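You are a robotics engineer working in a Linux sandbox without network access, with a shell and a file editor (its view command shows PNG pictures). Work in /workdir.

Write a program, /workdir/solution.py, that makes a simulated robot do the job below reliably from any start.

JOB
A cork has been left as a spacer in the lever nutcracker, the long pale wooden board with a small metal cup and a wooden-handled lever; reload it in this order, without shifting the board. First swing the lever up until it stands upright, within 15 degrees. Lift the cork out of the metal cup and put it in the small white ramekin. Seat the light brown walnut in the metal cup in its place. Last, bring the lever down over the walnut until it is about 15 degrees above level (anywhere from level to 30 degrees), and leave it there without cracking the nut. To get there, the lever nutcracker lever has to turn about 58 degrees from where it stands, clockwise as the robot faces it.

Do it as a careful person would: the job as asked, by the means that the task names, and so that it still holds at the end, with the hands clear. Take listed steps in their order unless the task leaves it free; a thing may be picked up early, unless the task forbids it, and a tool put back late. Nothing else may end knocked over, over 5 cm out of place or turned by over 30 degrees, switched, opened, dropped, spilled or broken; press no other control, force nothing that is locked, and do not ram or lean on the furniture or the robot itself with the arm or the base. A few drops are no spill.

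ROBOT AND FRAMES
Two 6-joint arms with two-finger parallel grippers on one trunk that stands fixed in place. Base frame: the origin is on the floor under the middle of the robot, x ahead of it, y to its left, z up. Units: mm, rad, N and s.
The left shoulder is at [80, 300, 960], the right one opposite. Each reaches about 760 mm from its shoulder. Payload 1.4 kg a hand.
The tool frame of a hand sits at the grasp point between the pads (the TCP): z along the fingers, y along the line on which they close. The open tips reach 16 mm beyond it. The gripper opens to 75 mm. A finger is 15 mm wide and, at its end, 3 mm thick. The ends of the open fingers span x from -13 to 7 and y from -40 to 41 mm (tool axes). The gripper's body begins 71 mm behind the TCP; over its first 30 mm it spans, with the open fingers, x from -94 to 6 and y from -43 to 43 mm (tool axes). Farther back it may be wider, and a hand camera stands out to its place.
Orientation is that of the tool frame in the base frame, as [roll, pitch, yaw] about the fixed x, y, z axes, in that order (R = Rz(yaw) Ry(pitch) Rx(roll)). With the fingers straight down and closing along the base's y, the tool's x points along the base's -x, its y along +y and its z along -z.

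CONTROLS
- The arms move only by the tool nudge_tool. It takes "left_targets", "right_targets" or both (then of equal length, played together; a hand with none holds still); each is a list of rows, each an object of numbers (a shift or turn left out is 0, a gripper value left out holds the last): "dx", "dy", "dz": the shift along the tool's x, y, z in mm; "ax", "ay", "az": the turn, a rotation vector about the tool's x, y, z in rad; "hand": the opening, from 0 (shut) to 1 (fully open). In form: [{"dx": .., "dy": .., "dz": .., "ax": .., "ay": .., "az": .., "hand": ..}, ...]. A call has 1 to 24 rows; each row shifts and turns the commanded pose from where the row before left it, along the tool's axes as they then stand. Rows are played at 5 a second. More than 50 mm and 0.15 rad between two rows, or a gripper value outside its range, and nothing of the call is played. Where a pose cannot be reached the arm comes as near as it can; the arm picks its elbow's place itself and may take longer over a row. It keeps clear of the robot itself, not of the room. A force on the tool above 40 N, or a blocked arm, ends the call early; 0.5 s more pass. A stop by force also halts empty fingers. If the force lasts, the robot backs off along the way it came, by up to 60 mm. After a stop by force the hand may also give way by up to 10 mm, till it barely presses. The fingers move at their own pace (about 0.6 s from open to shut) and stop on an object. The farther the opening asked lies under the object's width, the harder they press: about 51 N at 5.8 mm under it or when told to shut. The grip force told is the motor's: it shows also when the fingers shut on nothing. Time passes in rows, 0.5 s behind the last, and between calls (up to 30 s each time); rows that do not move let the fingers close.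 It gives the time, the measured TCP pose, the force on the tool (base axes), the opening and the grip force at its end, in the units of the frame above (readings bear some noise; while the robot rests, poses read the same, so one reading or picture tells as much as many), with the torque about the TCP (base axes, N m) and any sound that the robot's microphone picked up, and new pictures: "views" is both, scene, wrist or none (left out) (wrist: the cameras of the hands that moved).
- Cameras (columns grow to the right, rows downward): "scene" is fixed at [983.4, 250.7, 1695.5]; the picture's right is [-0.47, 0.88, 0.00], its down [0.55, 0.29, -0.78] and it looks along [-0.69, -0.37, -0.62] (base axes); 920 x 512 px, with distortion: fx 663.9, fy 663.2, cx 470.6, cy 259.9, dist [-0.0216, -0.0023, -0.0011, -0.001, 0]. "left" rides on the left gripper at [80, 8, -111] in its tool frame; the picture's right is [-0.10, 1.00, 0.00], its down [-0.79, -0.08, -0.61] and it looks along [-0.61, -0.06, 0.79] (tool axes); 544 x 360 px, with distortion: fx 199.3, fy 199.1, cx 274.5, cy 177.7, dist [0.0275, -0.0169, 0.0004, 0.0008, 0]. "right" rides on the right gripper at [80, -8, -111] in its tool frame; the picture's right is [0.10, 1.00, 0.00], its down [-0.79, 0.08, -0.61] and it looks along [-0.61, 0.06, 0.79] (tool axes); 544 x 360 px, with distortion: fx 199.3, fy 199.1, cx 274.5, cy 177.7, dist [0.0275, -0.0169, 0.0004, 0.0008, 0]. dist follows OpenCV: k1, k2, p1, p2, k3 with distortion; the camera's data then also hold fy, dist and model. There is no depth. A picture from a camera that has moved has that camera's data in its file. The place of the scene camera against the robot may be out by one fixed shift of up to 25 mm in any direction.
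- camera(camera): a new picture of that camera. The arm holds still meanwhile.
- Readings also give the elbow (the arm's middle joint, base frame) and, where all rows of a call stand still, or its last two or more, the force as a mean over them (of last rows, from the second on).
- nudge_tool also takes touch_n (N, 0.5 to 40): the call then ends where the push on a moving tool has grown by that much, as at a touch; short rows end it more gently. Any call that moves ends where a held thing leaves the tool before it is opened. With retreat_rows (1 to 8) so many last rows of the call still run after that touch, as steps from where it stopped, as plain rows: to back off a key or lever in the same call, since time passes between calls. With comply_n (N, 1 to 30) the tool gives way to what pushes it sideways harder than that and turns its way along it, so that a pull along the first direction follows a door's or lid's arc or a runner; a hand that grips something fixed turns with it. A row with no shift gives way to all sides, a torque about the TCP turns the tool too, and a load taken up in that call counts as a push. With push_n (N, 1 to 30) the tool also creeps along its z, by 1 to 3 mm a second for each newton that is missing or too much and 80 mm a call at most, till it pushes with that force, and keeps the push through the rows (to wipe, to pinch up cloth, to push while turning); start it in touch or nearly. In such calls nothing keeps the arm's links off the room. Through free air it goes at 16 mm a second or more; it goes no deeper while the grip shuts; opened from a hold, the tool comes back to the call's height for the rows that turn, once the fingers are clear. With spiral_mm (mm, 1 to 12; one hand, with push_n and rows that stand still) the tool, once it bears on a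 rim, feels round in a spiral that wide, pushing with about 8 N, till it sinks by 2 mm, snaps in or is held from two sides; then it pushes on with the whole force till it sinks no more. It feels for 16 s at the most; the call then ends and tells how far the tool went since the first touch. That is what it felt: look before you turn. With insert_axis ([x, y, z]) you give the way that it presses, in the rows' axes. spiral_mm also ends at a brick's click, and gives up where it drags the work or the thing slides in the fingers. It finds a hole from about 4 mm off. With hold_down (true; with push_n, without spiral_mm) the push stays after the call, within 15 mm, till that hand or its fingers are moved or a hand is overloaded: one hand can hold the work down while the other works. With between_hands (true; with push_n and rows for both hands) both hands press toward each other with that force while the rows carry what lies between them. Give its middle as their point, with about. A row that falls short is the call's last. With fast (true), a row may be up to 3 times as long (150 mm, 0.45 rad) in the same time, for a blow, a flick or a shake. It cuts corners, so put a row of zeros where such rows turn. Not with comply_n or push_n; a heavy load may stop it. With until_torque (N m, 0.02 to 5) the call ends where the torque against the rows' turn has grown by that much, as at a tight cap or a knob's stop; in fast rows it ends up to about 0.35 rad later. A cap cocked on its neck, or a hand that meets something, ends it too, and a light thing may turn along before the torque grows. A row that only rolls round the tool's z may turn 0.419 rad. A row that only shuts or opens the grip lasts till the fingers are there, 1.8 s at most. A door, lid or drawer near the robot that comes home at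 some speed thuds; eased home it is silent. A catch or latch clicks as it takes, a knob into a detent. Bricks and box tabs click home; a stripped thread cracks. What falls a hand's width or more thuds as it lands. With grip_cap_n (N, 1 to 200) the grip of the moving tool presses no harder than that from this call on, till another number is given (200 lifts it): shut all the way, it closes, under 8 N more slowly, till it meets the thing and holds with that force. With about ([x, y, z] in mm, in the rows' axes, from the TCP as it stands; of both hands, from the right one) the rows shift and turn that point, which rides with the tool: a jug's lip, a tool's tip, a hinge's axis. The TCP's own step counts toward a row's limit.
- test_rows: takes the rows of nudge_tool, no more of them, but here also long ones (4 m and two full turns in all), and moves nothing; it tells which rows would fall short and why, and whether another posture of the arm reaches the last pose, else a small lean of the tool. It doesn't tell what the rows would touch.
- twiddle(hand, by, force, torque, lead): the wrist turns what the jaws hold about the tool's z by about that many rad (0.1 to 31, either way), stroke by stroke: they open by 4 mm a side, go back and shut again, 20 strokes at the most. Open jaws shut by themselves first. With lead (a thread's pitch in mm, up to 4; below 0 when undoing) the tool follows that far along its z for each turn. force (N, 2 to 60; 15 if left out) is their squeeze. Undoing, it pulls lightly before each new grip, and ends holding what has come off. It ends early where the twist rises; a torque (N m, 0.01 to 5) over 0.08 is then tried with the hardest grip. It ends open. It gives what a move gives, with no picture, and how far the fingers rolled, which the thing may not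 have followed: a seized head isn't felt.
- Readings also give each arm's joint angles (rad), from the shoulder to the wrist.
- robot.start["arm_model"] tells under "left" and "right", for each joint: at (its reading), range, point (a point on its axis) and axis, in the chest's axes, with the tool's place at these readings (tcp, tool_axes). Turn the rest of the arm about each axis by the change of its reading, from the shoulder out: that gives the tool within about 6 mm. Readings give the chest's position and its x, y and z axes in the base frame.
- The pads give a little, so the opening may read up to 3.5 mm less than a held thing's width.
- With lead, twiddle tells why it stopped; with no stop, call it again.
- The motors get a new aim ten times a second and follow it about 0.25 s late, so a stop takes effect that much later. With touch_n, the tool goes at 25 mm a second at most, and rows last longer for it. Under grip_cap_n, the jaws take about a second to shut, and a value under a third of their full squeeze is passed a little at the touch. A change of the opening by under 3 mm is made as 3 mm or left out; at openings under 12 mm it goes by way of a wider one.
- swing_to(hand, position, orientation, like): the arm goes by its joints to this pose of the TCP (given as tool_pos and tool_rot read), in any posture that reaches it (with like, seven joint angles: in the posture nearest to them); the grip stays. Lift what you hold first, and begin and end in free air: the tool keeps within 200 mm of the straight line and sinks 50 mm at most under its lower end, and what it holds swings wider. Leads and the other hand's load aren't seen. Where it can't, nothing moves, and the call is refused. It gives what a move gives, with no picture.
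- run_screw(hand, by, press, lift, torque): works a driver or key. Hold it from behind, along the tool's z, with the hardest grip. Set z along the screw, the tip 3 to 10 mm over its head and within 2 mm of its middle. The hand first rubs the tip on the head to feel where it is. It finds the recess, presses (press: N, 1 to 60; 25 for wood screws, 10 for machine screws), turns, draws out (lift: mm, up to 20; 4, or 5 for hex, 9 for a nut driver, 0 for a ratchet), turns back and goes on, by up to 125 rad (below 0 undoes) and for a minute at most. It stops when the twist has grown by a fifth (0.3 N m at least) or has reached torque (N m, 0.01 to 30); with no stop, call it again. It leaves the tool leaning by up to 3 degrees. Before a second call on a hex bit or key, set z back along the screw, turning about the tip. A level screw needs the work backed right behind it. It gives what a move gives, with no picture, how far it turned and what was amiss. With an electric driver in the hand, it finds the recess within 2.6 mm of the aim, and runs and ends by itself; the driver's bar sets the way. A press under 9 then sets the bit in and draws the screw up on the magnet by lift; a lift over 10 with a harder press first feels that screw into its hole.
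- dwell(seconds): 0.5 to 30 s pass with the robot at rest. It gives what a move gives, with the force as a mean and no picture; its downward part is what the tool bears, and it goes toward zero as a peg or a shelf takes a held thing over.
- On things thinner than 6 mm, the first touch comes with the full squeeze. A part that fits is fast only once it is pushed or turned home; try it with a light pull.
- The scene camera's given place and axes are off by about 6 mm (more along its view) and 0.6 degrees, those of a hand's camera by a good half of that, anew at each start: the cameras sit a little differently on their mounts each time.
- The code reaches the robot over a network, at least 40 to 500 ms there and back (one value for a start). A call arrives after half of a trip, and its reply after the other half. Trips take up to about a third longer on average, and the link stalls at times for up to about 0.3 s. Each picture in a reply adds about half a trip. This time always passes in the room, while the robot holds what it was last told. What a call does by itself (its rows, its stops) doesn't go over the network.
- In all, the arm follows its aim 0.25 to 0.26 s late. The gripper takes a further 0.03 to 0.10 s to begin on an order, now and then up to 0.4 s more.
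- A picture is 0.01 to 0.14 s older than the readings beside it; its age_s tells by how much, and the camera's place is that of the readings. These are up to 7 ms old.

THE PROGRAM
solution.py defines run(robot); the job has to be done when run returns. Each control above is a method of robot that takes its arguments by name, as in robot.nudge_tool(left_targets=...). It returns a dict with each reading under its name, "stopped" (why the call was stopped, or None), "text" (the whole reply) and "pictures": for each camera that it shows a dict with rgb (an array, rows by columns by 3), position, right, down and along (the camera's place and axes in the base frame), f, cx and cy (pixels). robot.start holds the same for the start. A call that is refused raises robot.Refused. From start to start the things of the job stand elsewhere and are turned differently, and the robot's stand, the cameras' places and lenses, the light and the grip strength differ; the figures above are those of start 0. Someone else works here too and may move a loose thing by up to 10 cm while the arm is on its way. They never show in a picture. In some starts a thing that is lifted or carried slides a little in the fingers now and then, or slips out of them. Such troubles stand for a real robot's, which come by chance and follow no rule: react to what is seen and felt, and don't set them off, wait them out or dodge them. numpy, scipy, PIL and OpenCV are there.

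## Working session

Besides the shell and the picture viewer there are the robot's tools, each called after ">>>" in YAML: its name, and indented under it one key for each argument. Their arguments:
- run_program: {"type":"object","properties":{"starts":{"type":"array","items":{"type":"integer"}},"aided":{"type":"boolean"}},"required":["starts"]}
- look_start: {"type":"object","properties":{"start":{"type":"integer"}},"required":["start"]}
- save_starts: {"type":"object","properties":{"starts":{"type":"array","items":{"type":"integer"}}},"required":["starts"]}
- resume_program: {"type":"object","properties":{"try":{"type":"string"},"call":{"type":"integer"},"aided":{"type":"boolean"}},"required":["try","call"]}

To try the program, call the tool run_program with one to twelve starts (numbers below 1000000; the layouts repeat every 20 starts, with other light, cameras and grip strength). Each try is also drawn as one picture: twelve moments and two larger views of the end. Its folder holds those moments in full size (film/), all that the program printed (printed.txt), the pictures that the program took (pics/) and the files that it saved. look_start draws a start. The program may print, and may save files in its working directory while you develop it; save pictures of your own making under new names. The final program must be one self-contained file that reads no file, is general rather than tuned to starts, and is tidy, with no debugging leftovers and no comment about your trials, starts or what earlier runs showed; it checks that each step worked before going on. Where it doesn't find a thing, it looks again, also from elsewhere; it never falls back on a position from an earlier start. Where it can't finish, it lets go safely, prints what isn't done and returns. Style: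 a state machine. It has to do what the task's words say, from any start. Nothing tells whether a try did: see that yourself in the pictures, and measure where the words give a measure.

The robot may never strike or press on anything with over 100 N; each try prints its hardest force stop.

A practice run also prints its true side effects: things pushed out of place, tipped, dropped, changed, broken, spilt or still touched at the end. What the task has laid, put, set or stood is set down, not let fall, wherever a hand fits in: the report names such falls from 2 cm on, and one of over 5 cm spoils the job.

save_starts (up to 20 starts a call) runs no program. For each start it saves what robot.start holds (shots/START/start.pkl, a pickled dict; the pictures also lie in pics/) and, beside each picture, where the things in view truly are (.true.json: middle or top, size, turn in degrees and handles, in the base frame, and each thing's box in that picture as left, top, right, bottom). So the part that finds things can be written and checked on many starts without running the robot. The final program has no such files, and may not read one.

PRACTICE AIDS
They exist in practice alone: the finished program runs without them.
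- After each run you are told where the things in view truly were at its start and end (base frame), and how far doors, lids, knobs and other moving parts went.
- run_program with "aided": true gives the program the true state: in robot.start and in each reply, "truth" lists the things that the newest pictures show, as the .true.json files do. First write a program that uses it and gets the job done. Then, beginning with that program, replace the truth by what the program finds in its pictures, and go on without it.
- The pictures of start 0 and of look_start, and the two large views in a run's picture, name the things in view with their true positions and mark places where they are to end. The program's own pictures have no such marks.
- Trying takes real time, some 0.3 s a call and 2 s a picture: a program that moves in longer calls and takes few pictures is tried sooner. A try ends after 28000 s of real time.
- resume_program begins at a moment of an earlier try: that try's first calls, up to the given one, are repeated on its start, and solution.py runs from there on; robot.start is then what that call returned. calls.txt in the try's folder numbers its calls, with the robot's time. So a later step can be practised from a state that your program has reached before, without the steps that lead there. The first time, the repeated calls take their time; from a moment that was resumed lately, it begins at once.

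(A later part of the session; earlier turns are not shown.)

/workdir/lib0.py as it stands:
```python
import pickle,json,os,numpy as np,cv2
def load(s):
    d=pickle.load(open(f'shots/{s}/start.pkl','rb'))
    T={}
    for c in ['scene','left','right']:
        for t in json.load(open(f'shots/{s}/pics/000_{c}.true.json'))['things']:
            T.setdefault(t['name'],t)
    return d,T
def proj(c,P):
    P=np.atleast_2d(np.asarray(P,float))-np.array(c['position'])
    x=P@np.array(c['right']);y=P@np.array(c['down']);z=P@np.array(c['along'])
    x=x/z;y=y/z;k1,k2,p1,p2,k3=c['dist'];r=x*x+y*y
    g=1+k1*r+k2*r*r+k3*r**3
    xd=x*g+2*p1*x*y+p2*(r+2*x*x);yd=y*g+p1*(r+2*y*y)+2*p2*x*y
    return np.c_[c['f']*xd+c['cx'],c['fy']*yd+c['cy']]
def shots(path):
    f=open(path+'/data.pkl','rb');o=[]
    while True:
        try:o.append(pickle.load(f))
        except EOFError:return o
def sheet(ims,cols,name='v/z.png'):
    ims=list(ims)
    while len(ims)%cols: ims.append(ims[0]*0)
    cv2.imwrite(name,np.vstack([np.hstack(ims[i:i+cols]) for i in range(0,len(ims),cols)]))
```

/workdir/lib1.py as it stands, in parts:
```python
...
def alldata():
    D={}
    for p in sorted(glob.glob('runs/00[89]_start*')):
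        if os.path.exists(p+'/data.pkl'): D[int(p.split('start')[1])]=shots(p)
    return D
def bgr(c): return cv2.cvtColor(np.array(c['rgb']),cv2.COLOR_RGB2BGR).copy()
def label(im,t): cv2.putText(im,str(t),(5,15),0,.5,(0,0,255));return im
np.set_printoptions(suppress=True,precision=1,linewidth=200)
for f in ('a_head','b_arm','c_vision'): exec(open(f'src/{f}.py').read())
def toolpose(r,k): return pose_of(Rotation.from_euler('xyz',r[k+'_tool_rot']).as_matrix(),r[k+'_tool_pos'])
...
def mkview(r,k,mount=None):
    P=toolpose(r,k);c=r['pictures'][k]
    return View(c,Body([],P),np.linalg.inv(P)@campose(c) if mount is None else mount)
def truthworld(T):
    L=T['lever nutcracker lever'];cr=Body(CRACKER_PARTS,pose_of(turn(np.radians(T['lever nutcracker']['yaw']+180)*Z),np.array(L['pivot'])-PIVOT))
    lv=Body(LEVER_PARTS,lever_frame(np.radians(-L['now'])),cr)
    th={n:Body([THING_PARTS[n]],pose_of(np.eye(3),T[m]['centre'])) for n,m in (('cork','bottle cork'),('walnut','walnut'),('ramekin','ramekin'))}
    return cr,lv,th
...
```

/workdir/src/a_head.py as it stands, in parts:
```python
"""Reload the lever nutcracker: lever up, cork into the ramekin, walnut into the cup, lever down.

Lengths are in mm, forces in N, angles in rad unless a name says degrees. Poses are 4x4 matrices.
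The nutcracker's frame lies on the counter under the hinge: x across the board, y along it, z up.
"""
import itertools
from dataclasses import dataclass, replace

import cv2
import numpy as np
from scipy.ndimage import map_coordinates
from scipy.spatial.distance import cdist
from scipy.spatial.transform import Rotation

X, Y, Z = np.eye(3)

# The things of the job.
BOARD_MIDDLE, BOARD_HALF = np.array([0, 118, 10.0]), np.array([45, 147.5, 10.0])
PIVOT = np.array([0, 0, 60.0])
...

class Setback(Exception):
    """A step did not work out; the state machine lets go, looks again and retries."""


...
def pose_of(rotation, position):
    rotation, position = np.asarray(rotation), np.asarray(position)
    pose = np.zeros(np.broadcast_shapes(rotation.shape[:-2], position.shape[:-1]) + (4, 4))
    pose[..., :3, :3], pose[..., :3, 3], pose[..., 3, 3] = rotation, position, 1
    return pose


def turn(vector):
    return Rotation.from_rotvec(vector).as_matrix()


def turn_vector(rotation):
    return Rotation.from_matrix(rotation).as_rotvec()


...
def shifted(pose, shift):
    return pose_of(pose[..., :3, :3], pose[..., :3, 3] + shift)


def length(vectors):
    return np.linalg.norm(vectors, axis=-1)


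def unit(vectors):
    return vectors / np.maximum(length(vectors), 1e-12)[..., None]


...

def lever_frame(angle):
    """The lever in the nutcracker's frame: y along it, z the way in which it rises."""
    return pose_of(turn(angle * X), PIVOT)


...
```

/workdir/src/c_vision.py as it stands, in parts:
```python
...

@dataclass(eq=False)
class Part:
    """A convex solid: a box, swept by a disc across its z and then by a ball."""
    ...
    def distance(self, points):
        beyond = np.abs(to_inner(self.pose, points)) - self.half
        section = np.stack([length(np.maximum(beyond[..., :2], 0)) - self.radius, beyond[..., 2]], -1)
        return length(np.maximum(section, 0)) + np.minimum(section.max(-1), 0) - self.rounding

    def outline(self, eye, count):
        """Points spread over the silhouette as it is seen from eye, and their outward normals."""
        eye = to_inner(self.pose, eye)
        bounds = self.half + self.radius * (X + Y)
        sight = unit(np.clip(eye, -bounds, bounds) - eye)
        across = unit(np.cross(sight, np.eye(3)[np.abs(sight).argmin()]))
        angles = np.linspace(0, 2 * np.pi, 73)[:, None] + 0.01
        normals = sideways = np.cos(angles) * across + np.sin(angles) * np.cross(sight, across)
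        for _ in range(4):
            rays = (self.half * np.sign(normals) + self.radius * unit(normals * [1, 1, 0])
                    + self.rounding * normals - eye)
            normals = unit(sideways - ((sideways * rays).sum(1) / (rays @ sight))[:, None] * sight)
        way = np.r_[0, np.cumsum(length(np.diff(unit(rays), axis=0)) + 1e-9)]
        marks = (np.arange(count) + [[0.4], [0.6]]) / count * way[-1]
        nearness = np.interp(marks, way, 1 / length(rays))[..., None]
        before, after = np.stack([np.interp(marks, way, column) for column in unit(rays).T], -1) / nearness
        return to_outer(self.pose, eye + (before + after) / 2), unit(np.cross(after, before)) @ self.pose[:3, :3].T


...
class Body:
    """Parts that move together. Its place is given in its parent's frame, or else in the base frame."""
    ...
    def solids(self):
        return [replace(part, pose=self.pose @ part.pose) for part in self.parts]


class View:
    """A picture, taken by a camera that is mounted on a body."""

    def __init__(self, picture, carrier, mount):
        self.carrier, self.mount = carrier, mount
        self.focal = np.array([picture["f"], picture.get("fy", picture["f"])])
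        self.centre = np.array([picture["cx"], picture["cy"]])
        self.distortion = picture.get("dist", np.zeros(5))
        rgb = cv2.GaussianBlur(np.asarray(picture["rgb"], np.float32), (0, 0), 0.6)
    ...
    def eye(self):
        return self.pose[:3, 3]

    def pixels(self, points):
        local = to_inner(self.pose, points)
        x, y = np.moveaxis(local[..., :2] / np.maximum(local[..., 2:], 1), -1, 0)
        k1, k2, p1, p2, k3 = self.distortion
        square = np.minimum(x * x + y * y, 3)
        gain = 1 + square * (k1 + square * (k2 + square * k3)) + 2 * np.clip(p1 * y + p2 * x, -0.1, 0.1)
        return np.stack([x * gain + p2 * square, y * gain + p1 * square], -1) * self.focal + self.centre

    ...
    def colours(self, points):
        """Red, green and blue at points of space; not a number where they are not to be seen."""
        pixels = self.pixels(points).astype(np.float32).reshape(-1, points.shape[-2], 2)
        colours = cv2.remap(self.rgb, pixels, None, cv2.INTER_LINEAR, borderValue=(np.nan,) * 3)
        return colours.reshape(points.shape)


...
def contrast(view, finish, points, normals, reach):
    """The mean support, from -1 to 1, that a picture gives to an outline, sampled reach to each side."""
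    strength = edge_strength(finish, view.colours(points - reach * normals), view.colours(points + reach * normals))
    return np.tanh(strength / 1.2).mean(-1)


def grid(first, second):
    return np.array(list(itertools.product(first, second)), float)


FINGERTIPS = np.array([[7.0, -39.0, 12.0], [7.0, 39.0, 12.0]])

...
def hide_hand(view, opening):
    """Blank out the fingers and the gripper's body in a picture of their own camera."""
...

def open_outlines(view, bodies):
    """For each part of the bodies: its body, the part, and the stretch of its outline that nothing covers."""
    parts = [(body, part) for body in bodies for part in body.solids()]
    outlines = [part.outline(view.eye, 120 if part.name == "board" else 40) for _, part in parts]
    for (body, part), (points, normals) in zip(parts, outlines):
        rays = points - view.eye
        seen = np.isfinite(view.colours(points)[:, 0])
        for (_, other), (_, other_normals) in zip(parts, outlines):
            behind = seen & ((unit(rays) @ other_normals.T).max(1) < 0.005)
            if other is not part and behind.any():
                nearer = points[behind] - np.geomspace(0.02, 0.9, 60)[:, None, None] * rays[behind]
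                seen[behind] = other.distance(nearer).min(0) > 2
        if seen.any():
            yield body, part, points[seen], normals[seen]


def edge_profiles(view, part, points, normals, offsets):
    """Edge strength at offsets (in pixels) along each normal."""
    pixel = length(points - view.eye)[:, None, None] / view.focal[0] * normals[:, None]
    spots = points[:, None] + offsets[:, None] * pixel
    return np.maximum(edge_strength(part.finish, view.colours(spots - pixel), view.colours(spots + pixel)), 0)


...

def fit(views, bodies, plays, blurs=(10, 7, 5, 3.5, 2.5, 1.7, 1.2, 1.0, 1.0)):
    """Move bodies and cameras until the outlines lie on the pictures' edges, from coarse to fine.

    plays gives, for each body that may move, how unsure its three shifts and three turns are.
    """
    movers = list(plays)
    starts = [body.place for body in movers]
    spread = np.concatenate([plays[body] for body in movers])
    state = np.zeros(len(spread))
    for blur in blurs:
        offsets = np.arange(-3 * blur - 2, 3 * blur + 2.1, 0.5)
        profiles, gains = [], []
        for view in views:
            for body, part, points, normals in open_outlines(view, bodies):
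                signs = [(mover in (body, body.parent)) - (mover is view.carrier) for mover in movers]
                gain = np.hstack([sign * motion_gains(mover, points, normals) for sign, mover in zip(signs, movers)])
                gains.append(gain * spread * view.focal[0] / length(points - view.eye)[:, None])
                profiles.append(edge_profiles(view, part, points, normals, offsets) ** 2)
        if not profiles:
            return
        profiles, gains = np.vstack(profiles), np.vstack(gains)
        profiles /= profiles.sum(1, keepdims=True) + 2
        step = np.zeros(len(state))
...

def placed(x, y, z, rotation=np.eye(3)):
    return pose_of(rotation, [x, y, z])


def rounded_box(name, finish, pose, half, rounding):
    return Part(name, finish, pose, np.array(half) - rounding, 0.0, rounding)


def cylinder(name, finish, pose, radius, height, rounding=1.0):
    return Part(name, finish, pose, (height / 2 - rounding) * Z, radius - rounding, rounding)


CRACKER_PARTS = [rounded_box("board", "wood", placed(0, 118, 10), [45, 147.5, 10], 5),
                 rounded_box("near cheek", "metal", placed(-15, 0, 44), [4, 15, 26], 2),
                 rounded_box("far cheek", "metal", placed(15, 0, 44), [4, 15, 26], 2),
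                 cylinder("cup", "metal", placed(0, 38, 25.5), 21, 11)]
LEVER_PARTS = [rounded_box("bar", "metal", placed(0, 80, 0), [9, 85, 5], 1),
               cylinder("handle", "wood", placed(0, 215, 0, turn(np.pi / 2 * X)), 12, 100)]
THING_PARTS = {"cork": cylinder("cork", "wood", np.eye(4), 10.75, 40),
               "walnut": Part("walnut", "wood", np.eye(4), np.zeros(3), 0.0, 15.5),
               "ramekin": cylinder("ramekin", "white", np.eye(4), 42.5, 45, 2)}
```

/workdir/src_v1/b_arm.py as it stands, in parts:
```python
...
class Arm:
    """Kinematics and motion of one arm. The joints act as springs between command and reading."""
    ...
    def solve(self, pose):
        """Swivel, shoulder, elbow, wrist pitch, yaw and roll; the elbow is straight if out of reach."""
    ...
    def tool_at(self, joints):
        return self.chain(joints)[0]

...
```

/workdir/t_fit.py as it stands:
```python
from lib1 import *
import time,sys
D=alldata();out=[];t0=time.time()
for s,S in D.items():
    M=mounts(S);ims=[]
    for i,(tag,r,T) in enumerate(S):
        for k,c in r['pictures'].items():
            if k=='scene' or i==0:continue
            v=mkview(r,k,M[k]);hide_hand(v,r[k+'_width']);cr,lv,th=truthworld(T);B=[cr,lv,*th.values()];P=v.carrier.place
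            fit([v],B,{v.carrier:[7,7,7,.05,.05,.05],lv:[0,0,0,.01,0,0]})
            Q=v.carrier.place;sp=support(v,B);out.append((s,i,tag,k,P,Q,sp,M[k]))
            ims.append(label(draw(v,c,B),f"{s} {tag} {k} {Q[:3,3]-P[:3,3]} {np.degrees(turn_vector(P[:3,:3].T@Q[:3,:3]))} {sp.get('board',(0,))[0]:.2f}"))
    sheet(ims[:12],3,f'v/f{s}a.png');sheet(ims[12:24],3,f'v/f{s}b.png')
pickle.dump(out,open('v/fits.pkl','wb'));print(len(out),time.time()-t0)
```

```bash
cd /workdir && python - <<'E'
s=open('src/c_vision.py').read()
s=s[:s.index('CRACKER_PARTS = ')]+'''CRACKER_PARTS = [rounded_box("board", "wood", placed(0, 118.5, 12.8), [45.3, 147, 9.5], 7),
                 rounded_box("near cheek", "metal", placed(-15, 1.5, 44), [4.8, 14.5, 24.5], 2),
                 rounded_box("far cheek", "metal", placed(15, 1.5, 44), [4.8, 14.5, 24.5], 2),
                 cylinder("cup", "metal", placed(0, 38, 26.2), 20.2, 5.6, 1.5)]
LEVER_PARTS = [rounded_box("bar", "metal", placed(0, 76, 0), [8, 81, 5.3], 1),
               cylinder("handle", "wood", placed(0, 210, 0, turn(np.pi / 2 * X)), 11.2, 106)]
THING_PARTS = {"cork": cylinder("cork", "wood", np.eye(4), 10.2, 40),
               "walnut": Part("walnut", "wood", np.eye(4), np.zeros(3), 0.0, 15.5),
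               "ramekin": cylinder("ramekin", "white", placed(0,0,1), 41.1, 46)}
'''
open('src/c_vision.py','w').write(s)
E
python t_fit.py; cat > /tmp/a.py <<'E'
import sys;sys.path.insert(0,'/workdir')
from lib1 import *
F=pickle.load(open('v/fits.pkl','rb'))
for s0 in (19,17,7):
  for k0 in('left','right'):
    for s,i,tag,k,P,Q,sp,M in F:
        if (s,k)==(s0,k0) and tag!='calib': print(s,i,k[0],tag.ljust(9),Q[:3,3]-P[:3,3],np.degrees(turn_vector(P[:3,:3].T@Q[:3,:3])),' '.join(f'{n[:2]}{v[0]:.1f}' for n,v in sp.items() if n in('board','cork','cup','handle','walnut','ramekin')))
E
python /tmp/a.py
```

```text
246 36.90036988258362
19 2 l home      [-4.5 -1.7  3.1] [ 1.2 -3.3 -1.3] bo1.0 cu0.4 ha0.8 co1.0 wa1.0 ra0.9
19 3 l hold      [-1.9  6.4  9.6] [ 2.  -0.6 -1. ] bo1.0 cu0.7 ha0.9 co0.8
19 4 l prelever  [-1.1  3.7 14.6] [ 3.3 -1.6 -0.7] bo1.0 cu0.7 ha0.9 co0.7
19 5 l postlever [-0.1  3.5 13.6] [ 3.6 -1.8 -0.4] bo1.0 cu0.6 co0.8
19 6 l home2     [-4.  -1.4  2.1] [ 1.4 -3.3 -1.3] bo1.0 cu0.4 ha1.0 co0.9 wa1.0 ra1.0
19 7 l cork      [-4.9  6.3  7.3] [-0.1 -2.1  0.2] bo1.0 cu0.7 ha0.5 co0.6 wa0.9
19 8 l cork      [-5.5 10.6  6.9] [-0.6 -2.2  0. ] bo1.0 cu0.6 co0.6 wa0.9
19 9 l ramekin   [-4.4 -2.4  7.9] [ 1.7 -2.7 -1.3] bo1.0 cu0.4 ha1.0 co0.7 wa0.8 ra0.4
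19 10 l ramekin   [-5.3 -0.7  8.1] [ 1.5 -2.5 -1.7] bo0.9 cu0.4 ha1.0 co0.8 ra0.3
19 11 l walnut    [-6.  -5.7 -3. ] [ 0.7 -1.7 -1.8] bo1.0 wa0.9
19 12 l walnut    [-7.  -8.1 -3.5] [-1.2  0.1  0.1] bo0.9 wa0.8
19 2 r home      [-0.7  0.2  7.1] [ 2.   0.6 -5.2] bo0.9 cu0.2 co1.0 wa1.0 ra1.0
19 4 r prelever  [-0.6  1.1 -0. ] [-0.1  0.9 -5.9] bo0.9 ha0.9 ra1.0
19 5 r postlever [-3.1 -2.  -2.1] [ 0.2  1.7 -5.5] ha1.0
19 6 r home2     [-0.4  0.9  5.5] [ 1.8  0.5 -5.3] bo1.0 cu0.4 co1.0 wa1.0 ra1.0
19 13 r cork      [-1.   0.2 -0.5] [ 1.2 -1.1 -5.8] bo0.9 cu0.3 co0.7
19 14 r cork      [-2.6  1.8 -1.2] [ 1.1 -1.2 -5.9] bo0.8 cu0.3 co0.6
19 15 r walnut    [ 3.1  2.8 -0.3] [ 1.5 -0.1 -5.6] bo1.0 wa0.9 ra1.0
19 16 r walnut    [ 2.7  2.5 -0.4] [ 1.6 -0.1 -5.7] bo1.0 wa0.9 ra0.9
17 2 l home      [1.3 1.9 1.6] [1.  1.4 0.7] bo1.0 cu0.6 ha0.7 wa1.0 ra0.8
17 3 l hold      [-2.5  2.  -3.7] [-0.8  1.9 -0.1] bo0.8 cu0.3 ha1.0 co0.6
17 4 l prelever  [-3.8  3.2  3.9] [-0.8  1.2 -0.7] bo0.6 cu0.4 ha0.8 co0.6
17 5 l postlever [11.2 -4.7 -0.5] [2.  1.7 0.9] bo0.7 cu0.5 ha0.8 co0.7
17 6 l home2     [ 1.1  1.3 -1.3] [0.9 1.  1. ] bo1.0 cu0.5 ha1.0 co0.7 wa1.0 ra0.9
17 7 l ramekin   [-0.3  0.  -1.6] [1.  1.5 1.2] bo1.0 cu0.6 ha1.0 co0.8 wa0.9 ra0.8
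17 8 l ramekin   [ 0.1  1.6 -2.5] [1.  1.7 1.2] bo0.8 cu0.6 ha1.0 co0.7 ra0.7
17 2 r home      [ 1.4 -0.7 -0.7] [-0.5  4.4 -0.6] bo1.0 cu0.0 ha1.0 co1.0 wa1.0 ra1.0
17 4 r prelever  [ 16.7  -2.6 -15.6] [-4.6  2.1 -3.1] bo1.0 ha0.9 ra1.0
17 5 r postlever [15.8 -4.7 -7. ] [-0.3  7.2 -4. ] ha0.9
17 6 r home2     [ 0.4 -0.3 -2.7] [-0.8  4.3 -0.6] bo1.0 cu0.1 ha1.0 co0.9 wa1.0 ra1.0
17 9 r cork      [  3.3  -6.7 -14.4] [ 1.2  2.9 -3.6] bo1.0 cu0.4 co0.6 wa1.0
17 10 r cork      [  1.4  -3.5 -15. ] [ 0.9  2.9 -3.7] bo1.0 cu0.4 co0.5 wa1.0
17 11 r walnut    [-3.5 -1.9 -1.1] [ 0.1  4.1 -1.3] bo1.0 cu0.5 co1.0 wa0.9
17 12 r walnut    [-4.3 -4.6 -2.3] [-0.2  4.2 -1.3] bo1.0 cu0.4 co1.0 wa0.8
7 2 l home      [ 1.3  3.5 -5.3] [-1.9  2.5 -0.9] bo1.0 cu0.5 ha0.4 co0.8 wa1.0 ra0.9
7 3 l hold      [ 1.2  1.7 -8.6] [-3.1  2.  -2.4] bo1.0 cu0.8 ha0.9 co0.5 ra0.9
7 4 l prelever  [ 4.  -0.5  7.6] [-1.9  0.  -1.6] bo1.0 cu0.5 ha1.0 co0.5 ra0.9
7 5 l postlever [ 5.3 -1.2  7. ] [-1.9 -0.6 -1.2] bo1.0 cu0.4 co0.7 ra0.9
7 6 l home2     [ 0.9  2.2 -7.3] [-1.6  2.2 -0.7] bo1.0 cu0.5 ha1.0 co0.8 wa1.0 ra0.8
7 7 l ramekin   [ 1.6  2.6 -9.2] [-1.8  2.7 -1.1] bo1.0 cu0.8 ha1.0 co0.7 ra0.9
7 8 l ramekin   [  0.7   0.9 -10. ] [-1.7  2.7 -0.9] bo1.0 cu0.6 ha0.8 co0.7 ra0.9
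7 9 l walnut    [  5.8   3.4 -15. ] [-3.3  2.4 -0.5] bo1.0 cu0.4 co0.7 wa0.8
7 10 l walnut    [  3.2   6.  -14.4] [-2.3  1.1 -0.3] bo0.8 cu0.7 co0.8 wa0.6
7 2 r home      [1.5 2.9 6. ] [-0.3 -0.6 -0.2] bo1.0 cu0.1 ha1.0 co1.0 wa1.0 ra1.0
7 4 r prelever  [-3.2  0.3  6.5] [ 0.2 -0.6 -1.4] bo1.0 ha0.9 ra0.7
7 5 r postlever [-4.5 -1.6  8.1] [-0.7 -0.1 -1.2] ha1.0
7 6 r home2     [-0.2  4.3  5.7] [-0.3 -0.9 -0.5] bo1.0 cu0.4 ha1.0 co1.0 wa1.0 ra1.0
7 11 r cork      [-4.1  1.7 -0.5] [-0.8 -0.4  0.2] bo1.0 cu0.7 co0.6
7 12 r cork      [-2.4  2.9 -0.7] [-0.8 -0.  -0. ] bo1.0 cu0.4 co0.7
7 13 r side      [1.  6.1 0.6] [-0.3 -0.7 -0.5] bo1.0 cu0.8 ha1.0 co0.6 wa0.9
7 14 r side      [0.4 4.6 1.8] [-0.3 -0.8 -0.5] bo1.0 cu0.7 co0.6 wa0.8
7 15 r walnut    [0.6 4.2 2. ] [-0.5 -0.7 -0.6] bo1.0 cu0.3 co1.0 wa0.9 ra1.0
7 16 r walnut    [-0.4  4.2  3. ] [-0.3 -0.8 -0.6] bo1.0 cu0.3 co1.0 wa0.9 ra1.0
```

```bash
cd /workdir && cat > /tmp/a.py <<'E'
import sys;sys.path.insert(0,'/workdir')
from lib1 import *
F=pickle.load(open('v/fits.pkl','rb'));D=alldata()
class G:pass
res={};O=[]
for s0 in D:
  g=G();g.reading=D[s0][0][1]
  for k0 in('left','right'):
    a=Arm(g,k0);J=[];E=[];tags=[]
    for s,i,tag,k,P,Q,sp,M in F:
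        if (s,k)==(s0,k0) and tag not in('calib','postlever') and (tag,k)!=('prelever','left'):
            q=a.solve(P);T0=a.tool_at(q);T1=a.tool_at(q+1e-4*np.eye(6))
            J.append(np.hstack([T1[:,:3,3]-T0[:3,3],200*turn_vector(T0[:3,:3].T@T1[:,:3,:3])]).T/1e-4);E.append(np.r_[Q[:3,3]-P[:3,3],200*turn_vector(P[:3,:3].T@Q[:3,:3])]);tags.append(tag+k[0])
    J=np.vstack(J);E=np.hstack(E);o=np.linalg.lstsq(J,E,rcond=None)[0];r=(E-J@o).reshape(-1,6);O.append(o)
    print(s0,k0[0],np.degrees(o),E.reshape(-1,6).std(0),r.std(0))
    for t,x in zip(tags,r):res.setdefault(t,[]).append(x)
print(np.degrees(np.mean(O,0)),np.degrees(np.std(O,0)))
for t,x in res.items():print(t,np.mean(x,0),np.std(x,0))
E
python /tmp/a.py
```

```text
1 l [-0.7  2.2 -3.   2.7  2.5 -1. ] [1.3 3.1 3.7 3.6 2.2 2.8] [2.3 1.6 1.6 3.2 1.4 1.5]
1 r [ 0.6 -1.2  1.4 -1.8 -0.7  2.2] [3.2 2.8 1.8 2.4 3.3 2.3] [1.9 0.7 2.8 0.6 2.  1.1]
17 l [ 0.3  1.2 -1.7  1.9 -0.9  1.3] [1.3 0.7 1.8 2.5 1.1 1.7] [2.  0.9 1.2 1.3 0.9 1.1]
17 r [-0.6  3.  -4.   4.8  0.5 -2. ] [6.4 2.1 6.6 6.2 3.  4.5] [1.5 3.1 3.5 1.8 1.7 1.3]
7 l [-0.2  1.7 -1.2  1.7  2.2 -1. ] [1.7 1.5 3.3 2.3 1.8 2.2] [1.6 1.4 2.4 1.6 1.8 1.2]
7 r [ 0.2 -0.2 -0.  -0.3  0.6 -0.5] [1.9 1.6 2.6 1.  0.9 1.5] [1.5 1.6 2.4 1.2 1.  1.6]
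10 l [ 0.1  0.7 -0.4  1.   0.4  0.7] [0.9 1.2 3.5 1.2 1.3 2.2] [0.5 1.2 2.1 0.4 0.7 1.8]
10 r [-0.5  1.9 -2.3  2.8 -0.3  2.6] [4.1 2.6 4.  6.  3.7 3. ] [0.9 2.6 1.7 1.6 1.9 1.3]
13 l [ 0.5 -0.4  0.6 -1.  -1.1  0.7] [1.2 1.7 1.4 0.6 2.2 0.5] [0.8 0.8 1.5 0.9 1.2 0.7]
13 r [-0.5  1.8 -1.8  1.8  0.7  0.4] [2.5 2.9 1.7 4.4 2.5 2.8] [1.  2.7 2.3 1.3 1.4 1.2]
14 l [ 1.9  2.8 -2.7  4.5 -2.5 -1.5] [4.2 6.6 5.2 3.8 7.3 4.8] [2.9 4.8 3.  3.  1.8 0.5]
14 r [-0.6  2.6 -3.1  3.4  0.  -2.1] [3.2 2.3 3.2 6.1 4.3 4.2] [0.7 2.9 2.  1.5 2.6 0.9]
15 l [ 1.1  2.6 -3.1  3.6 -1.1 -1. ] [1.8 4.9 3.  4.  4.3 3.7] [2.2 3.2 1.4 4.9 1.2 1.7]
15 r [ 0.3 -0.1 -0.1 -0.3 -0.  -0.5] [1.9 1.7 3.4 2.1 1.5 1.2] [1.  1.3 3.4 1.2 1.6 1. ]
16 l [ 0.8  0.7 -0.7  0.9 -1.  -1.4] [1.6 2.  1.9 1.1 2.2 2.1] [1.4 2.  1.6 1.4 1.9 1.4]
16 r [-0.   1.9 -2.4  2.1 -0.5 -1.9] [1.4 1.9 2.2 3.5 2.7 2.9] [0.8 2.6 1.8 1.6 1.6 1.3]
19 l [ 0.6 -1.1  1.  -1.1 -1.7 -1. ] [1.4 5.8 4.6 3.7 3.8 2.6] [1.5 4.9 5.2 3.3 3.3 2.1]
19 r [ 0.9  1.2 -1.9  1.2 -1.6 -4.8] [1.9 1.  3.1 2.2 2.7 0.9] [2.3 3.  2.5 1.2 0.7 1.4]
3 l [-0.6 -1.5  1.6 -2.1 -0.2  3.4] [3.2 3.4 2.8 2.7 2.2 2.5] [2.4 3.3 4.5 2.5 2.  1.1]
3 r [-0.3  0.1 -0.1  0.4  0.7  2.1] [0.9 1.2 1.3 1.9 2.  1.1] [1.6 1.7 2.  1.2 1.5 0.6]
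6 l [ 0.   1.7 -1.8  1.2 -0.   4.8] [1.7 0.4 1.4 2.  0.6 1.3] [1.9 0.5 2.6 1.5 0.6 0.8]
6 r [ 0.  -2.5  2.8 -3.6  0.5  2.5] [5.6 1.  4.6 5.3 4.2 1.1] [2.3 2.6 3.7 1.  1.1 0.9]
8 l [-1.2 -0.9  0.8 -1.2  2.7  0.2] [1.9 0.9 2.7 1.3 1.4 0.8] [1.3 1.7 1.9 0.7 1.4 0.7]
8 r [ 0.4 -2.3  2.3 -2.5  0.4 -2. ] [4.2 2.1 3.5 4.5 3.3 1.6] [1.2 0.7 3.3 1.7 2.  1.5]
[ 0.1  0.7 -0.8  0.8 -0.   0. ] [0.7 1.6 1.8 2.2 1.3 2.1]
homel [ 1.1  0.9  0.5 -0.2 -0.6 -0.4] [1.9 2.  1.4 1.1 2.3 0.6]
holdl [ 0.2 -0.3  1.7 -1.3  1.1 -1.4] [1.9 3.2 2.6 1.3 1.5 0.7]
home2l [ 0.6  0.1 -1.1  0.2 -1.4  0.2] [1.6 1.9 1.8 1.2 1.9 0.8]
corkl [-1.1  2.6 -0.9 -0.  -0.4  0.9] [2.1 3.3 2.3 2.5 2.  1.6]
ramekinl [-1.1 -0.8  1.6  1.6  0.4  0.2] [2.2 1.9 2.6 2.6 1.8 0.9]
walnutl [ 0.4 -0.5 -2.6 -3.2 -0.8  0.7] [4.4 3.7 3.4 2.6 2.3 1.9]
homer [0.4 0.6 1.7 0.8 0.3 1.2] [1.9 2.1 3.  1.1 1.9 0.5]
preleverr [-0.4 -2.5  1.8 -2.   1.8 -1.8] [1.5 3.2 1.  1.7 1.1 1.2]
home2r [-0.3  1.6  1.8  0.5  0.4  0.6] [1.5 1.5 2.6 1.1 2.1 0.4]
corkr [-0.9 -0.8 -1.8 -0.4 -1.4  0.1] [1.8 1.6 2.1 1.2 1.8 0.9]
walnutr [ 1.   1.2  0.  -0.4 -0.1  0. ] [1.1 2.2 2.3 1.  1.4 0.8]
sider [-0.4  1.2  0.5 -1.7  0.9 -0.1] [1.6 1.2 2.4 1.5 1.5 1.2]
```

```bash
cd /workdir
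ls runs/009_start17; cut -c1-200 runs/009_start17/calls.txt | sed -n 15,24p; cat > /tmp/a.py <<'E'
import sys;sys.path.insert(0,'/workdir')
from lib1 import *
np.set_printoptions(precision=2)
S=shots('runs/009_start17')
class G:pass
for tag,r,T in S:
    g=G();g.reading=r;print(tag,Arm(g,'right').joints,r['right_joint angles'])
print(r['text']);d,_=load(17);print([(j['range']) for j in d['arm_model']['right']['joints']] if 'joints' in d['arm_model']['right'] else d['arm_model']['right'])
E
python /tmp/a.py
```

```text
calls.txt
data.pkl
film
film.png
log.txt
pics
printed.txt
solution.py
15 34.3 s nudge_tool
16 39.6 s nudge_tool
17 41.4 s nudge_tool
18 45.6 s nudge_tool
19 46.7 s nudge_tool
20 49.4 s nudge_tool
21 50.6 s nudge_tool
22 52.3 s nudge_tool
23 54.2 s nudge_tool
24 55.4 s nudge_tool
calib [ 0.   -0.69  2.09  0.26 -0.01  0.  ] [0.005, -0.688, 0.0, 2.089, 0.265, 1.578, 0.003]
calib [-0.01 -0.43  1.66  0.78  0.01 -0.  ] [-0.003, -0.431, 0.0, 1.658, 0.775, 1.566, -0.002]
home [ 0.25 -0.16  1.32  1.37  0.09 -0.14] [0.251, -0.155, 0.0, 1.325, 1.367, 1.477, -0.141]
hold [ 0.25 -0.16  1.32  1.37  0.09 -0.14] [0.251, -0.155, 0.0, 1.325, 1.367, 1.477, -0.141]
prelever [ 0.53  0.6   1.87 -1.11 -0.14 -1.11] [0.529, 0.595, 0.0, 1.874, -1.108, 1.714, -1.115]
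postlever [ 0.25  0.4   2.   -1.3  -0.25 -0.05] [0.255, 0.405, 0.0, 2.002, -1.304, 1.824, -0.052]
home2 [ 0.21 -0.22  1.48  1.25  0.16 -0.18] [0.211, -0.22, 0.0, 1.473, 1.253, 1.414, -0.175]
ramekin [ 0.21 -0.22  1.48  1.25  0.16 -0.18] [0.211, -0.22, 0.0, 1.473, 1.253, 1.414, -0.175]
ramekin [ 0.21 -0.22  1.48  1.25  0.16 -0.18] [0.211, -0.22, 0.0, 1.473, 1.253, 1.414, -0.175]
cork [ 0.41  0.38  1.46  0.34 -0.47  0.35] [0.415, 0.379, 0.0, 1.454, 0.344, 2.037, 0.349]
cork [ 0.37  0.57  1.27  0.34 -0.43  0.31] [0.367, 0.574, 0.0, 1.269, 0.34, 2.005, 0.309]
walnut [0.01 0.62 1.01 1.09 0.03 0.01] [0.007, 0.618, 0.0, 1.002, 1.093, 1.539, 0.009]
walnut [0.01 0.72 0.93 1.08 0.   0.01] [0.01, 0.721, 0.0, 0.932, 1.082, 1.567, 0.007]
t: 159.3
left_tool_pos: [335.5, 220.3, 1148.2]
left_tool_rot: [-3.138, 0.606, 2.714]
left_contact_force: [0.1, -0.1, -0.8]
left_mean force: [0.68, 0.19, -1.22]
left_moment: [-0.01, -0.06, 0.05]
left_width: 21.8
left_grasp_force: 0.0
left_joint angles: [0.241, -0.134, 0.0, 1.311, 1.37, 1.461, -0.154]
left_elbow: [44.7, 304.0, 1222.0]
right_tool_pos: [558.2, -294.2, 960.1]
right_tool_rot: [3.137, 0.408, -3.138]
right_contact_force: [-2.1, 0.1, 0.1]
right_mean force: [-1.65, 0.02, 0.36]
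right_moment: [0.05, 0.05, -0.03]
right_width: 52.2
right_grasp_force: 0.0
right_joint angles: [0.01, 0.721, 0.0, 0.932, 1.082, 1.567, 0.007]
right_elbow: [253.8, -298.1, 1158.0]
right joints allow a turn about the tool's z of: [2.094, -2.094]
chest position: [-0.0, 0.2, 960.1]
chest axes: [[1.0, 0.0, 0.0], [0.0, 1.0, 0.0], [0.0, 0.0, 1.0]]
{'at': [-0.00559, 0.46618, 0.0, 1.62665, 1.03795, 1.57795, -0.00349], 'range': [[-2.58309, 3.01942], [-1.53589, 2.05949], [0.0, 0.0], [0.03491, 3.05433], [-1.53589, 1.53589], [0.03491, 3.10669], [-2.05949, 2.05949]], 'point': [[60.0, -300.0, -40.9], [80.0, -300.1, 0.0], [80.0, -300.1, 0.0], [198.6, -300.8, 235.8], [440.9, -302.1, 165.7], [481.2, -302.4, 92.1], [442.1, -302.4, 56.4]], 'axis': [[0.0, 0.0, 1.0], [0.0056, 1.0, 0.0], [0.0, 0.0, 0.0], [0.0056, 1.0, 0.0], [0.0056, 1.0, 0.0], [-0.9999, 0.0056, -0.0109], [0.0109, -0.0072, -0.9999]], 'slides': [False, False, False, False, False, False, False], 'tcp': [399.6, -303.2, -75.1], 'tool_axes': [[-0.9999, 0.0021, -0.0109], [0.0022, 1.0, -0.0071], [0.0109, -0.0072, -0.9999]]}
```

```bash
cd /workdir && python - <<'E'
s=open('src/c_vision.py').read()
i=s.index('@dataclass(eq=False)\nclass Part');j=s.index('class View:')
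shapes=s[i:j]
k=s.index('def placed(')
s=s[:i]+s[j:k]
open('src/c_vision.py','w').write(s)
h=open('src/a_head.py').read()
geo=h[h.index('class Setback'):h.index('def lever_frame')]
head='''"""Reload the lever nutcracker: lever up, cork into the ramekin, walnut into the cup, lever down.

Lengths are in mm, forces in N, angles in rad unless they are said to be in degrees. Poses are 4x4
matrices. The nutcracker's frame lies on the counter under the hinge: x across the board, y along it.
"""
import itertools
from dataclasses import dataclass, replace

import cv2
import numpy as np
from scipy.sparse.csgraph import dijkstra
from scipy.spatial.distance import cdist
from scipy.spatial.transform import Rotation

X, Y, Z = np.eye(3)


'''
tail='''def placed(x, y, z):
    return pose_of(np.eye(3), [x, y, z])


def grid(first, second):
    return np.array(list(itertools.product(first, second)), float)


# ---------------------------------------------------------------- the things of the job

'''+shapes+'''def rounded_box(name, finish, pose, half, rounding):
    return Part(name, finish, pose, np.array(half) - rounding, 0.0, rounding)


def cylinder(name, finish, pose, radius, height):
    return Part(name, finish, pose, (height / 2 - 1) * Z, radius - 1, 1.0)


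def ball(name, finish, pose, radius):
    return Part(name, finish, pose, np.zeros(3), 0.0, radius)


BOARD = rounded_box("board", "wood", placed(0, 118.5, 12.8), [45.3, 147, 9.5], 7)
FITTINGS = [rounded_box("near cheek", "metal", placed(-15, 1.5, 44), [4.8, 14.5, 24.5], 2),
            rounded_box("far cheek", "metal", placed(15, 1.5, 44), [4.8, 14.5, 24.5], 2),
            cylinder("cup", "metal", placed(0, 38, 26.2), 20.2, 5.6)]
BAR = rounded_box("bar", "metal", placed(0, 76, 0), [8, 81, 5.3], 1)
HANDLE = cylinder("handle", "wood", pose_of(turn(np.pi / 2 * X), 210 * Y), 11.2, 106)
CORK = cylinder("cork", "wood", np.eye(4), 10.3, 40)
WALNUT = ball("walnut", "wood", np.eye(4), 15.5)
RAMEKIN = cylinder("ramekin", "white", np.eye(4), 41.1, 46)

USUAL_COUNTER_HEIGHT = 910.0
BOARD_TOP = 22.0
CUP_FLOOR = np.array([0, 38, 25.0])
PIVOT = np.array([0, 0, 60.0])
RAMEKIN_WALL, RAMEKIN_FLOOR = 5.0, 7.0


def lever_frame(angle):
    """The lever in the nutcracker's frame: y along it, z the way in which it rises."""
    return pose_of(turn(np.multiply.outer(angle, X)), PIVOT)


'''
open('src/a_head.py','w').write(head+geo+tail)
s=open('src/c_vision.py').read()
i=s.index('def grid(');j=s.index('FINGERTIPS = ')
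open('src/c_vision.py','w').write(s[:i]+s[j:])
s=open('src/a_head.py').read()
s=s.replace('''    def outline(self, eye''','''    def extent(self, direction):
        """How far it reaches from its middle along a direction, given in its own axes."""
        return np.abs(direction) @ self.half + self.radius * length(direction[..., :2]) + self.rounding

    def outline(self, eye''')
open('src/a_head.py','w').write(s)
E
cat > src/c2_find.py <<'E'
def search(view, part, poses, span, reach):
    """Slide a part over a level square around each pose; gives (score, pose) pairs, the best first."""
    steps = np.linspace(-span / 2, span / 2, int(span / reach) + 1)
    offsets = grid(steps, steps) @ [X, Y]
    found = []
    for pose in poses:
        solid = replace(part, pose=pose @ part.pose)
        if np.isfinite(view.colours(solid.pose[:3, 3] + offsets)).any():
            points, normals = solid.outline(view.eye, 32)
            scores = contrast(view, part.finish, points + offsets[:, None], normals, reach)
            found.append((scores.max(), shifted(pose, offsets[scores.argmax()])))
    return sorted(found, key=lambda pair: -pair[0])


def likeness(view, body, part, others):
    """How clearly a part of a body shows in a picture, up to 1; None where too little of it is in sight."""
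    for owner, solid, points, normals in open_outlines(view, [body], others):
        if solid.name == part.name and len(points) >= 14:
            reach = 1.8 * length(points - view.eye)[:, None] / view.focal[0] + 0.5
            return contrast(view, part.finish, points, normals, reach)
    return None


def inner_colour(view, body):
    part = body.solids()[0]
    points = part.outline(view.eye, 24)[0]
    middle = part.pose[:3, 3]
    return view.colours(middle + np.multiply.outer([0.25, 0.5, 0.75], points - middle)).reshape(-1, 3)


E
python - <<'E'
s=open('/workdir/src/c_vision.py').read()
i=s.index('def open_outlines');j=s.index('def edge_profiles')
s=s[:i]+'''def open_outlines(view, bodies, others=()):
    """For each part of the bodies: its body, the part, and what neither they nor others cover of its outline."""
    parts = [(body, part) for body in dict.fromkeys([*bodies, *others]) for part in body.solids()]
    outlines = [part.outline(view.eye, 120 if part.name == BOARD.name else 40) for _, part in parts]
    for (body, part), (points, normals) in zip(parts, outlines):
        rays = points - view.eye
        seen = np.isfinite(view.colours(points)[:, 0]) & (body in bodies)
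        for (_, other), (_, other_normals) in zip(parts, outlines):
            behind = seen & ((unit(rays) @ other_normals.T).max(1) < 0.005)
            if other is not part and behind.any():
                nearer = points[behind] - np.geomspace(0.02, 0.9, 60)[:, None, None] * rays[behind]
                seen[behind] = other.distance(nearer).min(0) > 2
        if seen.any():
            yield body, part, points[seen], normals[seen]


'''+s[j:]
s=s.replace("def fit(views, bodies, plays, blurs=(10, 7, 5, 3.5, 2.5, 1.7, 1.2, 1.0, 1.0)):","def fit(views, bodies, plays, coarsest=10.0, others=()):")
s=s.replace("    for blur in blurs:\n","    for blur in [*np.geomspace(coarsest, 1, int(np.log(coarsest) / 0.35) + 2), 1.0]:\n")
s=s.replace("normals in open_outlines(view, bodies):\n                signs","normals in open_outlines(view, bodies, others):\n                signs")
open('/workdir/src/c_vision.py','w').write(s)
s=open('/workdir/lib1.py').read()
s=s.replace("'c_vision')","'c_vision','c2_find')").replace("CRACKER_PARTS","[BOARD,*FITTINGS]").replace("LEVER_PARTS","[BAR,HANDLE]").replace("THING_PARTS[n]","globals()[n.upper()]")
open('/workdir/lib1.py','w').write(s)
E
cat > t_find.py <<'E'
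from lib1 import *
import time,warnings;warnings.simplefilter('ignore')
np.set_printoptions(precision=2)
D=alldata();F=pickle.load(open('v/fits.pkl','rb'));out=[];t0=time.time()
for s,i,tag,k,P,Q,sp,M in F:
    if tag not in('home','home2','walnut','ramekin'):continue
    _,r,T=D[s][i];v=mkview(r,k,M);hide_hand(v,r[k+'_width']);v.carrier.place=Q;cr,lv,th=truthworld(T)
    for part,span,reach in((WALNUT,60,3.5),(RAMEKIN,60,5)):
        if tag not in('home','home2',part.name):continue
        poses=[placed(x,y,910+part.extent(Z)) for x,y in grid(np.arange(330,cr.pose[0,3]+120,span),np.arange(-510,511,span))]
        seen=likeness(v,th[part.name],part,[cr,lv]);hit=False
        for sc,pose in search(v,part,poses,span,reach)[:4]:
            b=Body([part],pose);fit([v],[b],{b:[10,10,1,0,0,0]},3,[cr,lv]);l=likeness(v,b,part,[cr,lv])
            e=length(b.pose[:3,3]-th[part.name].pose[:3,3]);c=inner_colour(v,b);hit|=e<8
            out.append((part.name,s,tag,k,sc,l or 0,e,np.nanmedian(c,0),b.pose[:3,3]-cr.pose[:3,3]))
        if not hit:print('miss',part.name,s,tag,k,seen)
print(time.time()-t0);pickle.dump(out,open('v/find.pkl','wb'))
for n in('walnut','ramekin'):
    g=[o for o in out if o[0]==n and o[6]<8];b=[o for o in out if o[0]==n and o[6]>=8]
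    C=np.array([o[7] for o in g]);print(n,np.percentile([o[5] for o in g],[0,5,50]),'sat',np.percentile((C[:,0]-C[:,2])/C[:,0],[0,5,50,95,100]),'hue',np.percentile((C[:,1]-C[:,2])/(C[:,0]-C[:,2]),[0,5,50,95,100]),'err',np.percentile([o[6] for o in g],[50,95]))
    for o in sorted(b,key=lambda o:-o[5])[:7]:print('  ',*o[1:4],np.array(o[4:7]),o[7].round(),o[8].round())
E
python t_find.py
```

```text
miss ramekin 1 home right 0.21708952
miss ramekin 1 home2 right 0.29457635
miss ramekin 10 ramekin left 0.1133793
miss ramekin 10 ramekin left 0.086771846
miss ramekin 19 home left 0.6097615
miss ramekin 19 home2 left 0.6919828
miss ramekin 19 ramekin left -0.10568851
miss ramekin 19 ramekin left -0.15133154
miss walnut 6 home right None
miss walnut 6 home2 right None
miss walnut 8 home left None
miss walnut 8 home2 left None
40.515122413635254
walnut [0.88 0.93 1.  ] sat [0.58 0.62 0.68 0.77 0.79] hue [0.51 0.52 0.54 0.61 0.64] err [2.33 4.31]
   17 home2 left [  0.93   1.   203.77] [186. 128.  85.] [ 106. -158.   15.]
   17 home2 left [  0.9    1.   206.64] [189. 132.  89.] [ 108. -161.   15.]
   6 home left [  0.73   1.   307.33] [185. 137.  87.] [ 103. -154.   15.]
   8 home left [  0.9    0.99 233.89] [130. 184.  33.] [ -30. -290.   16.]
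   8 home left [  0.87   0.99 242.56] [136. 192.  37.] [ -25. -300.   15.]
   17 home left [  0.9    0.99 194.4 ] [179. 240.  63.] [ -28. -286.   16.]
   17 home left [  0.9    0.99 194.4 ] [179. 240.  63.] [ -28. -286.   16.]
ramekin [0.28 0.43 0.86] sat [0.   0.02 0.07 0.12 0.13] hue [0.61 0.65 0.89 1.53 3.41] err [1.26 4.08]
   8 home right [  0.58   0.74 426.59] [207. 180. 144.] [-127.  777.   23.]
   10 home2 right [  0.61   0.74 453.61] [230. 207. 165.] [-128.  721.   23.]
   8 home2 right [  0.63   0.74 421.96] [219. 193. 155.] [-131.  772.   23.]
   10 home right [  0.61   0.74 448.86] [208. 184. 147.] [-127.  717.   23.]
   1 home right [  0.6    0.73 336.54] [237. 213. 172.] [-126.  592.   23.]
   17 home2 right [  0.59   0.73 318.59] [248. 230. 185.] [-70. 725.  23.]
   3 home2 right [  0.68   0.73 363.51] [263. 230. 184.] [-120.  740.   23.]
```

```bash
cd /workdir && cat > /tmp/a.py <<'E'
import sys;sys.path.insert(0,'/workdir')
from lib1 import *
D=alldata();F=pickle.load(open('v/fits.pkl','rb'));ims=[];prev=None
for s,i,tag,k,P,Q,sp,M in F:
    if tag=='home' or (tag=='ramekin' and prev==tag):
        _,r,T=D[s][i];v=mkview(r,k,M);v.carrier.place=Q;c=np.array(T['ramekin']['centre']);u=v.pixels(c);n=int(200*200/length(c-v.eye))
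        ims.append(label(cv2.resize(cv2.getRectSubPix(bgr(r['pictures'][k]),(n,n*3//4),tuple(u)),(264,198),interpolation=cv2.INTER_CUBIC)[::-1,::-1].copy(),f'{s} {tag} {k}'))
    prev=tag
sheet(ims,6)
E
python /tmp/a.py
```

```text
(no output)
```

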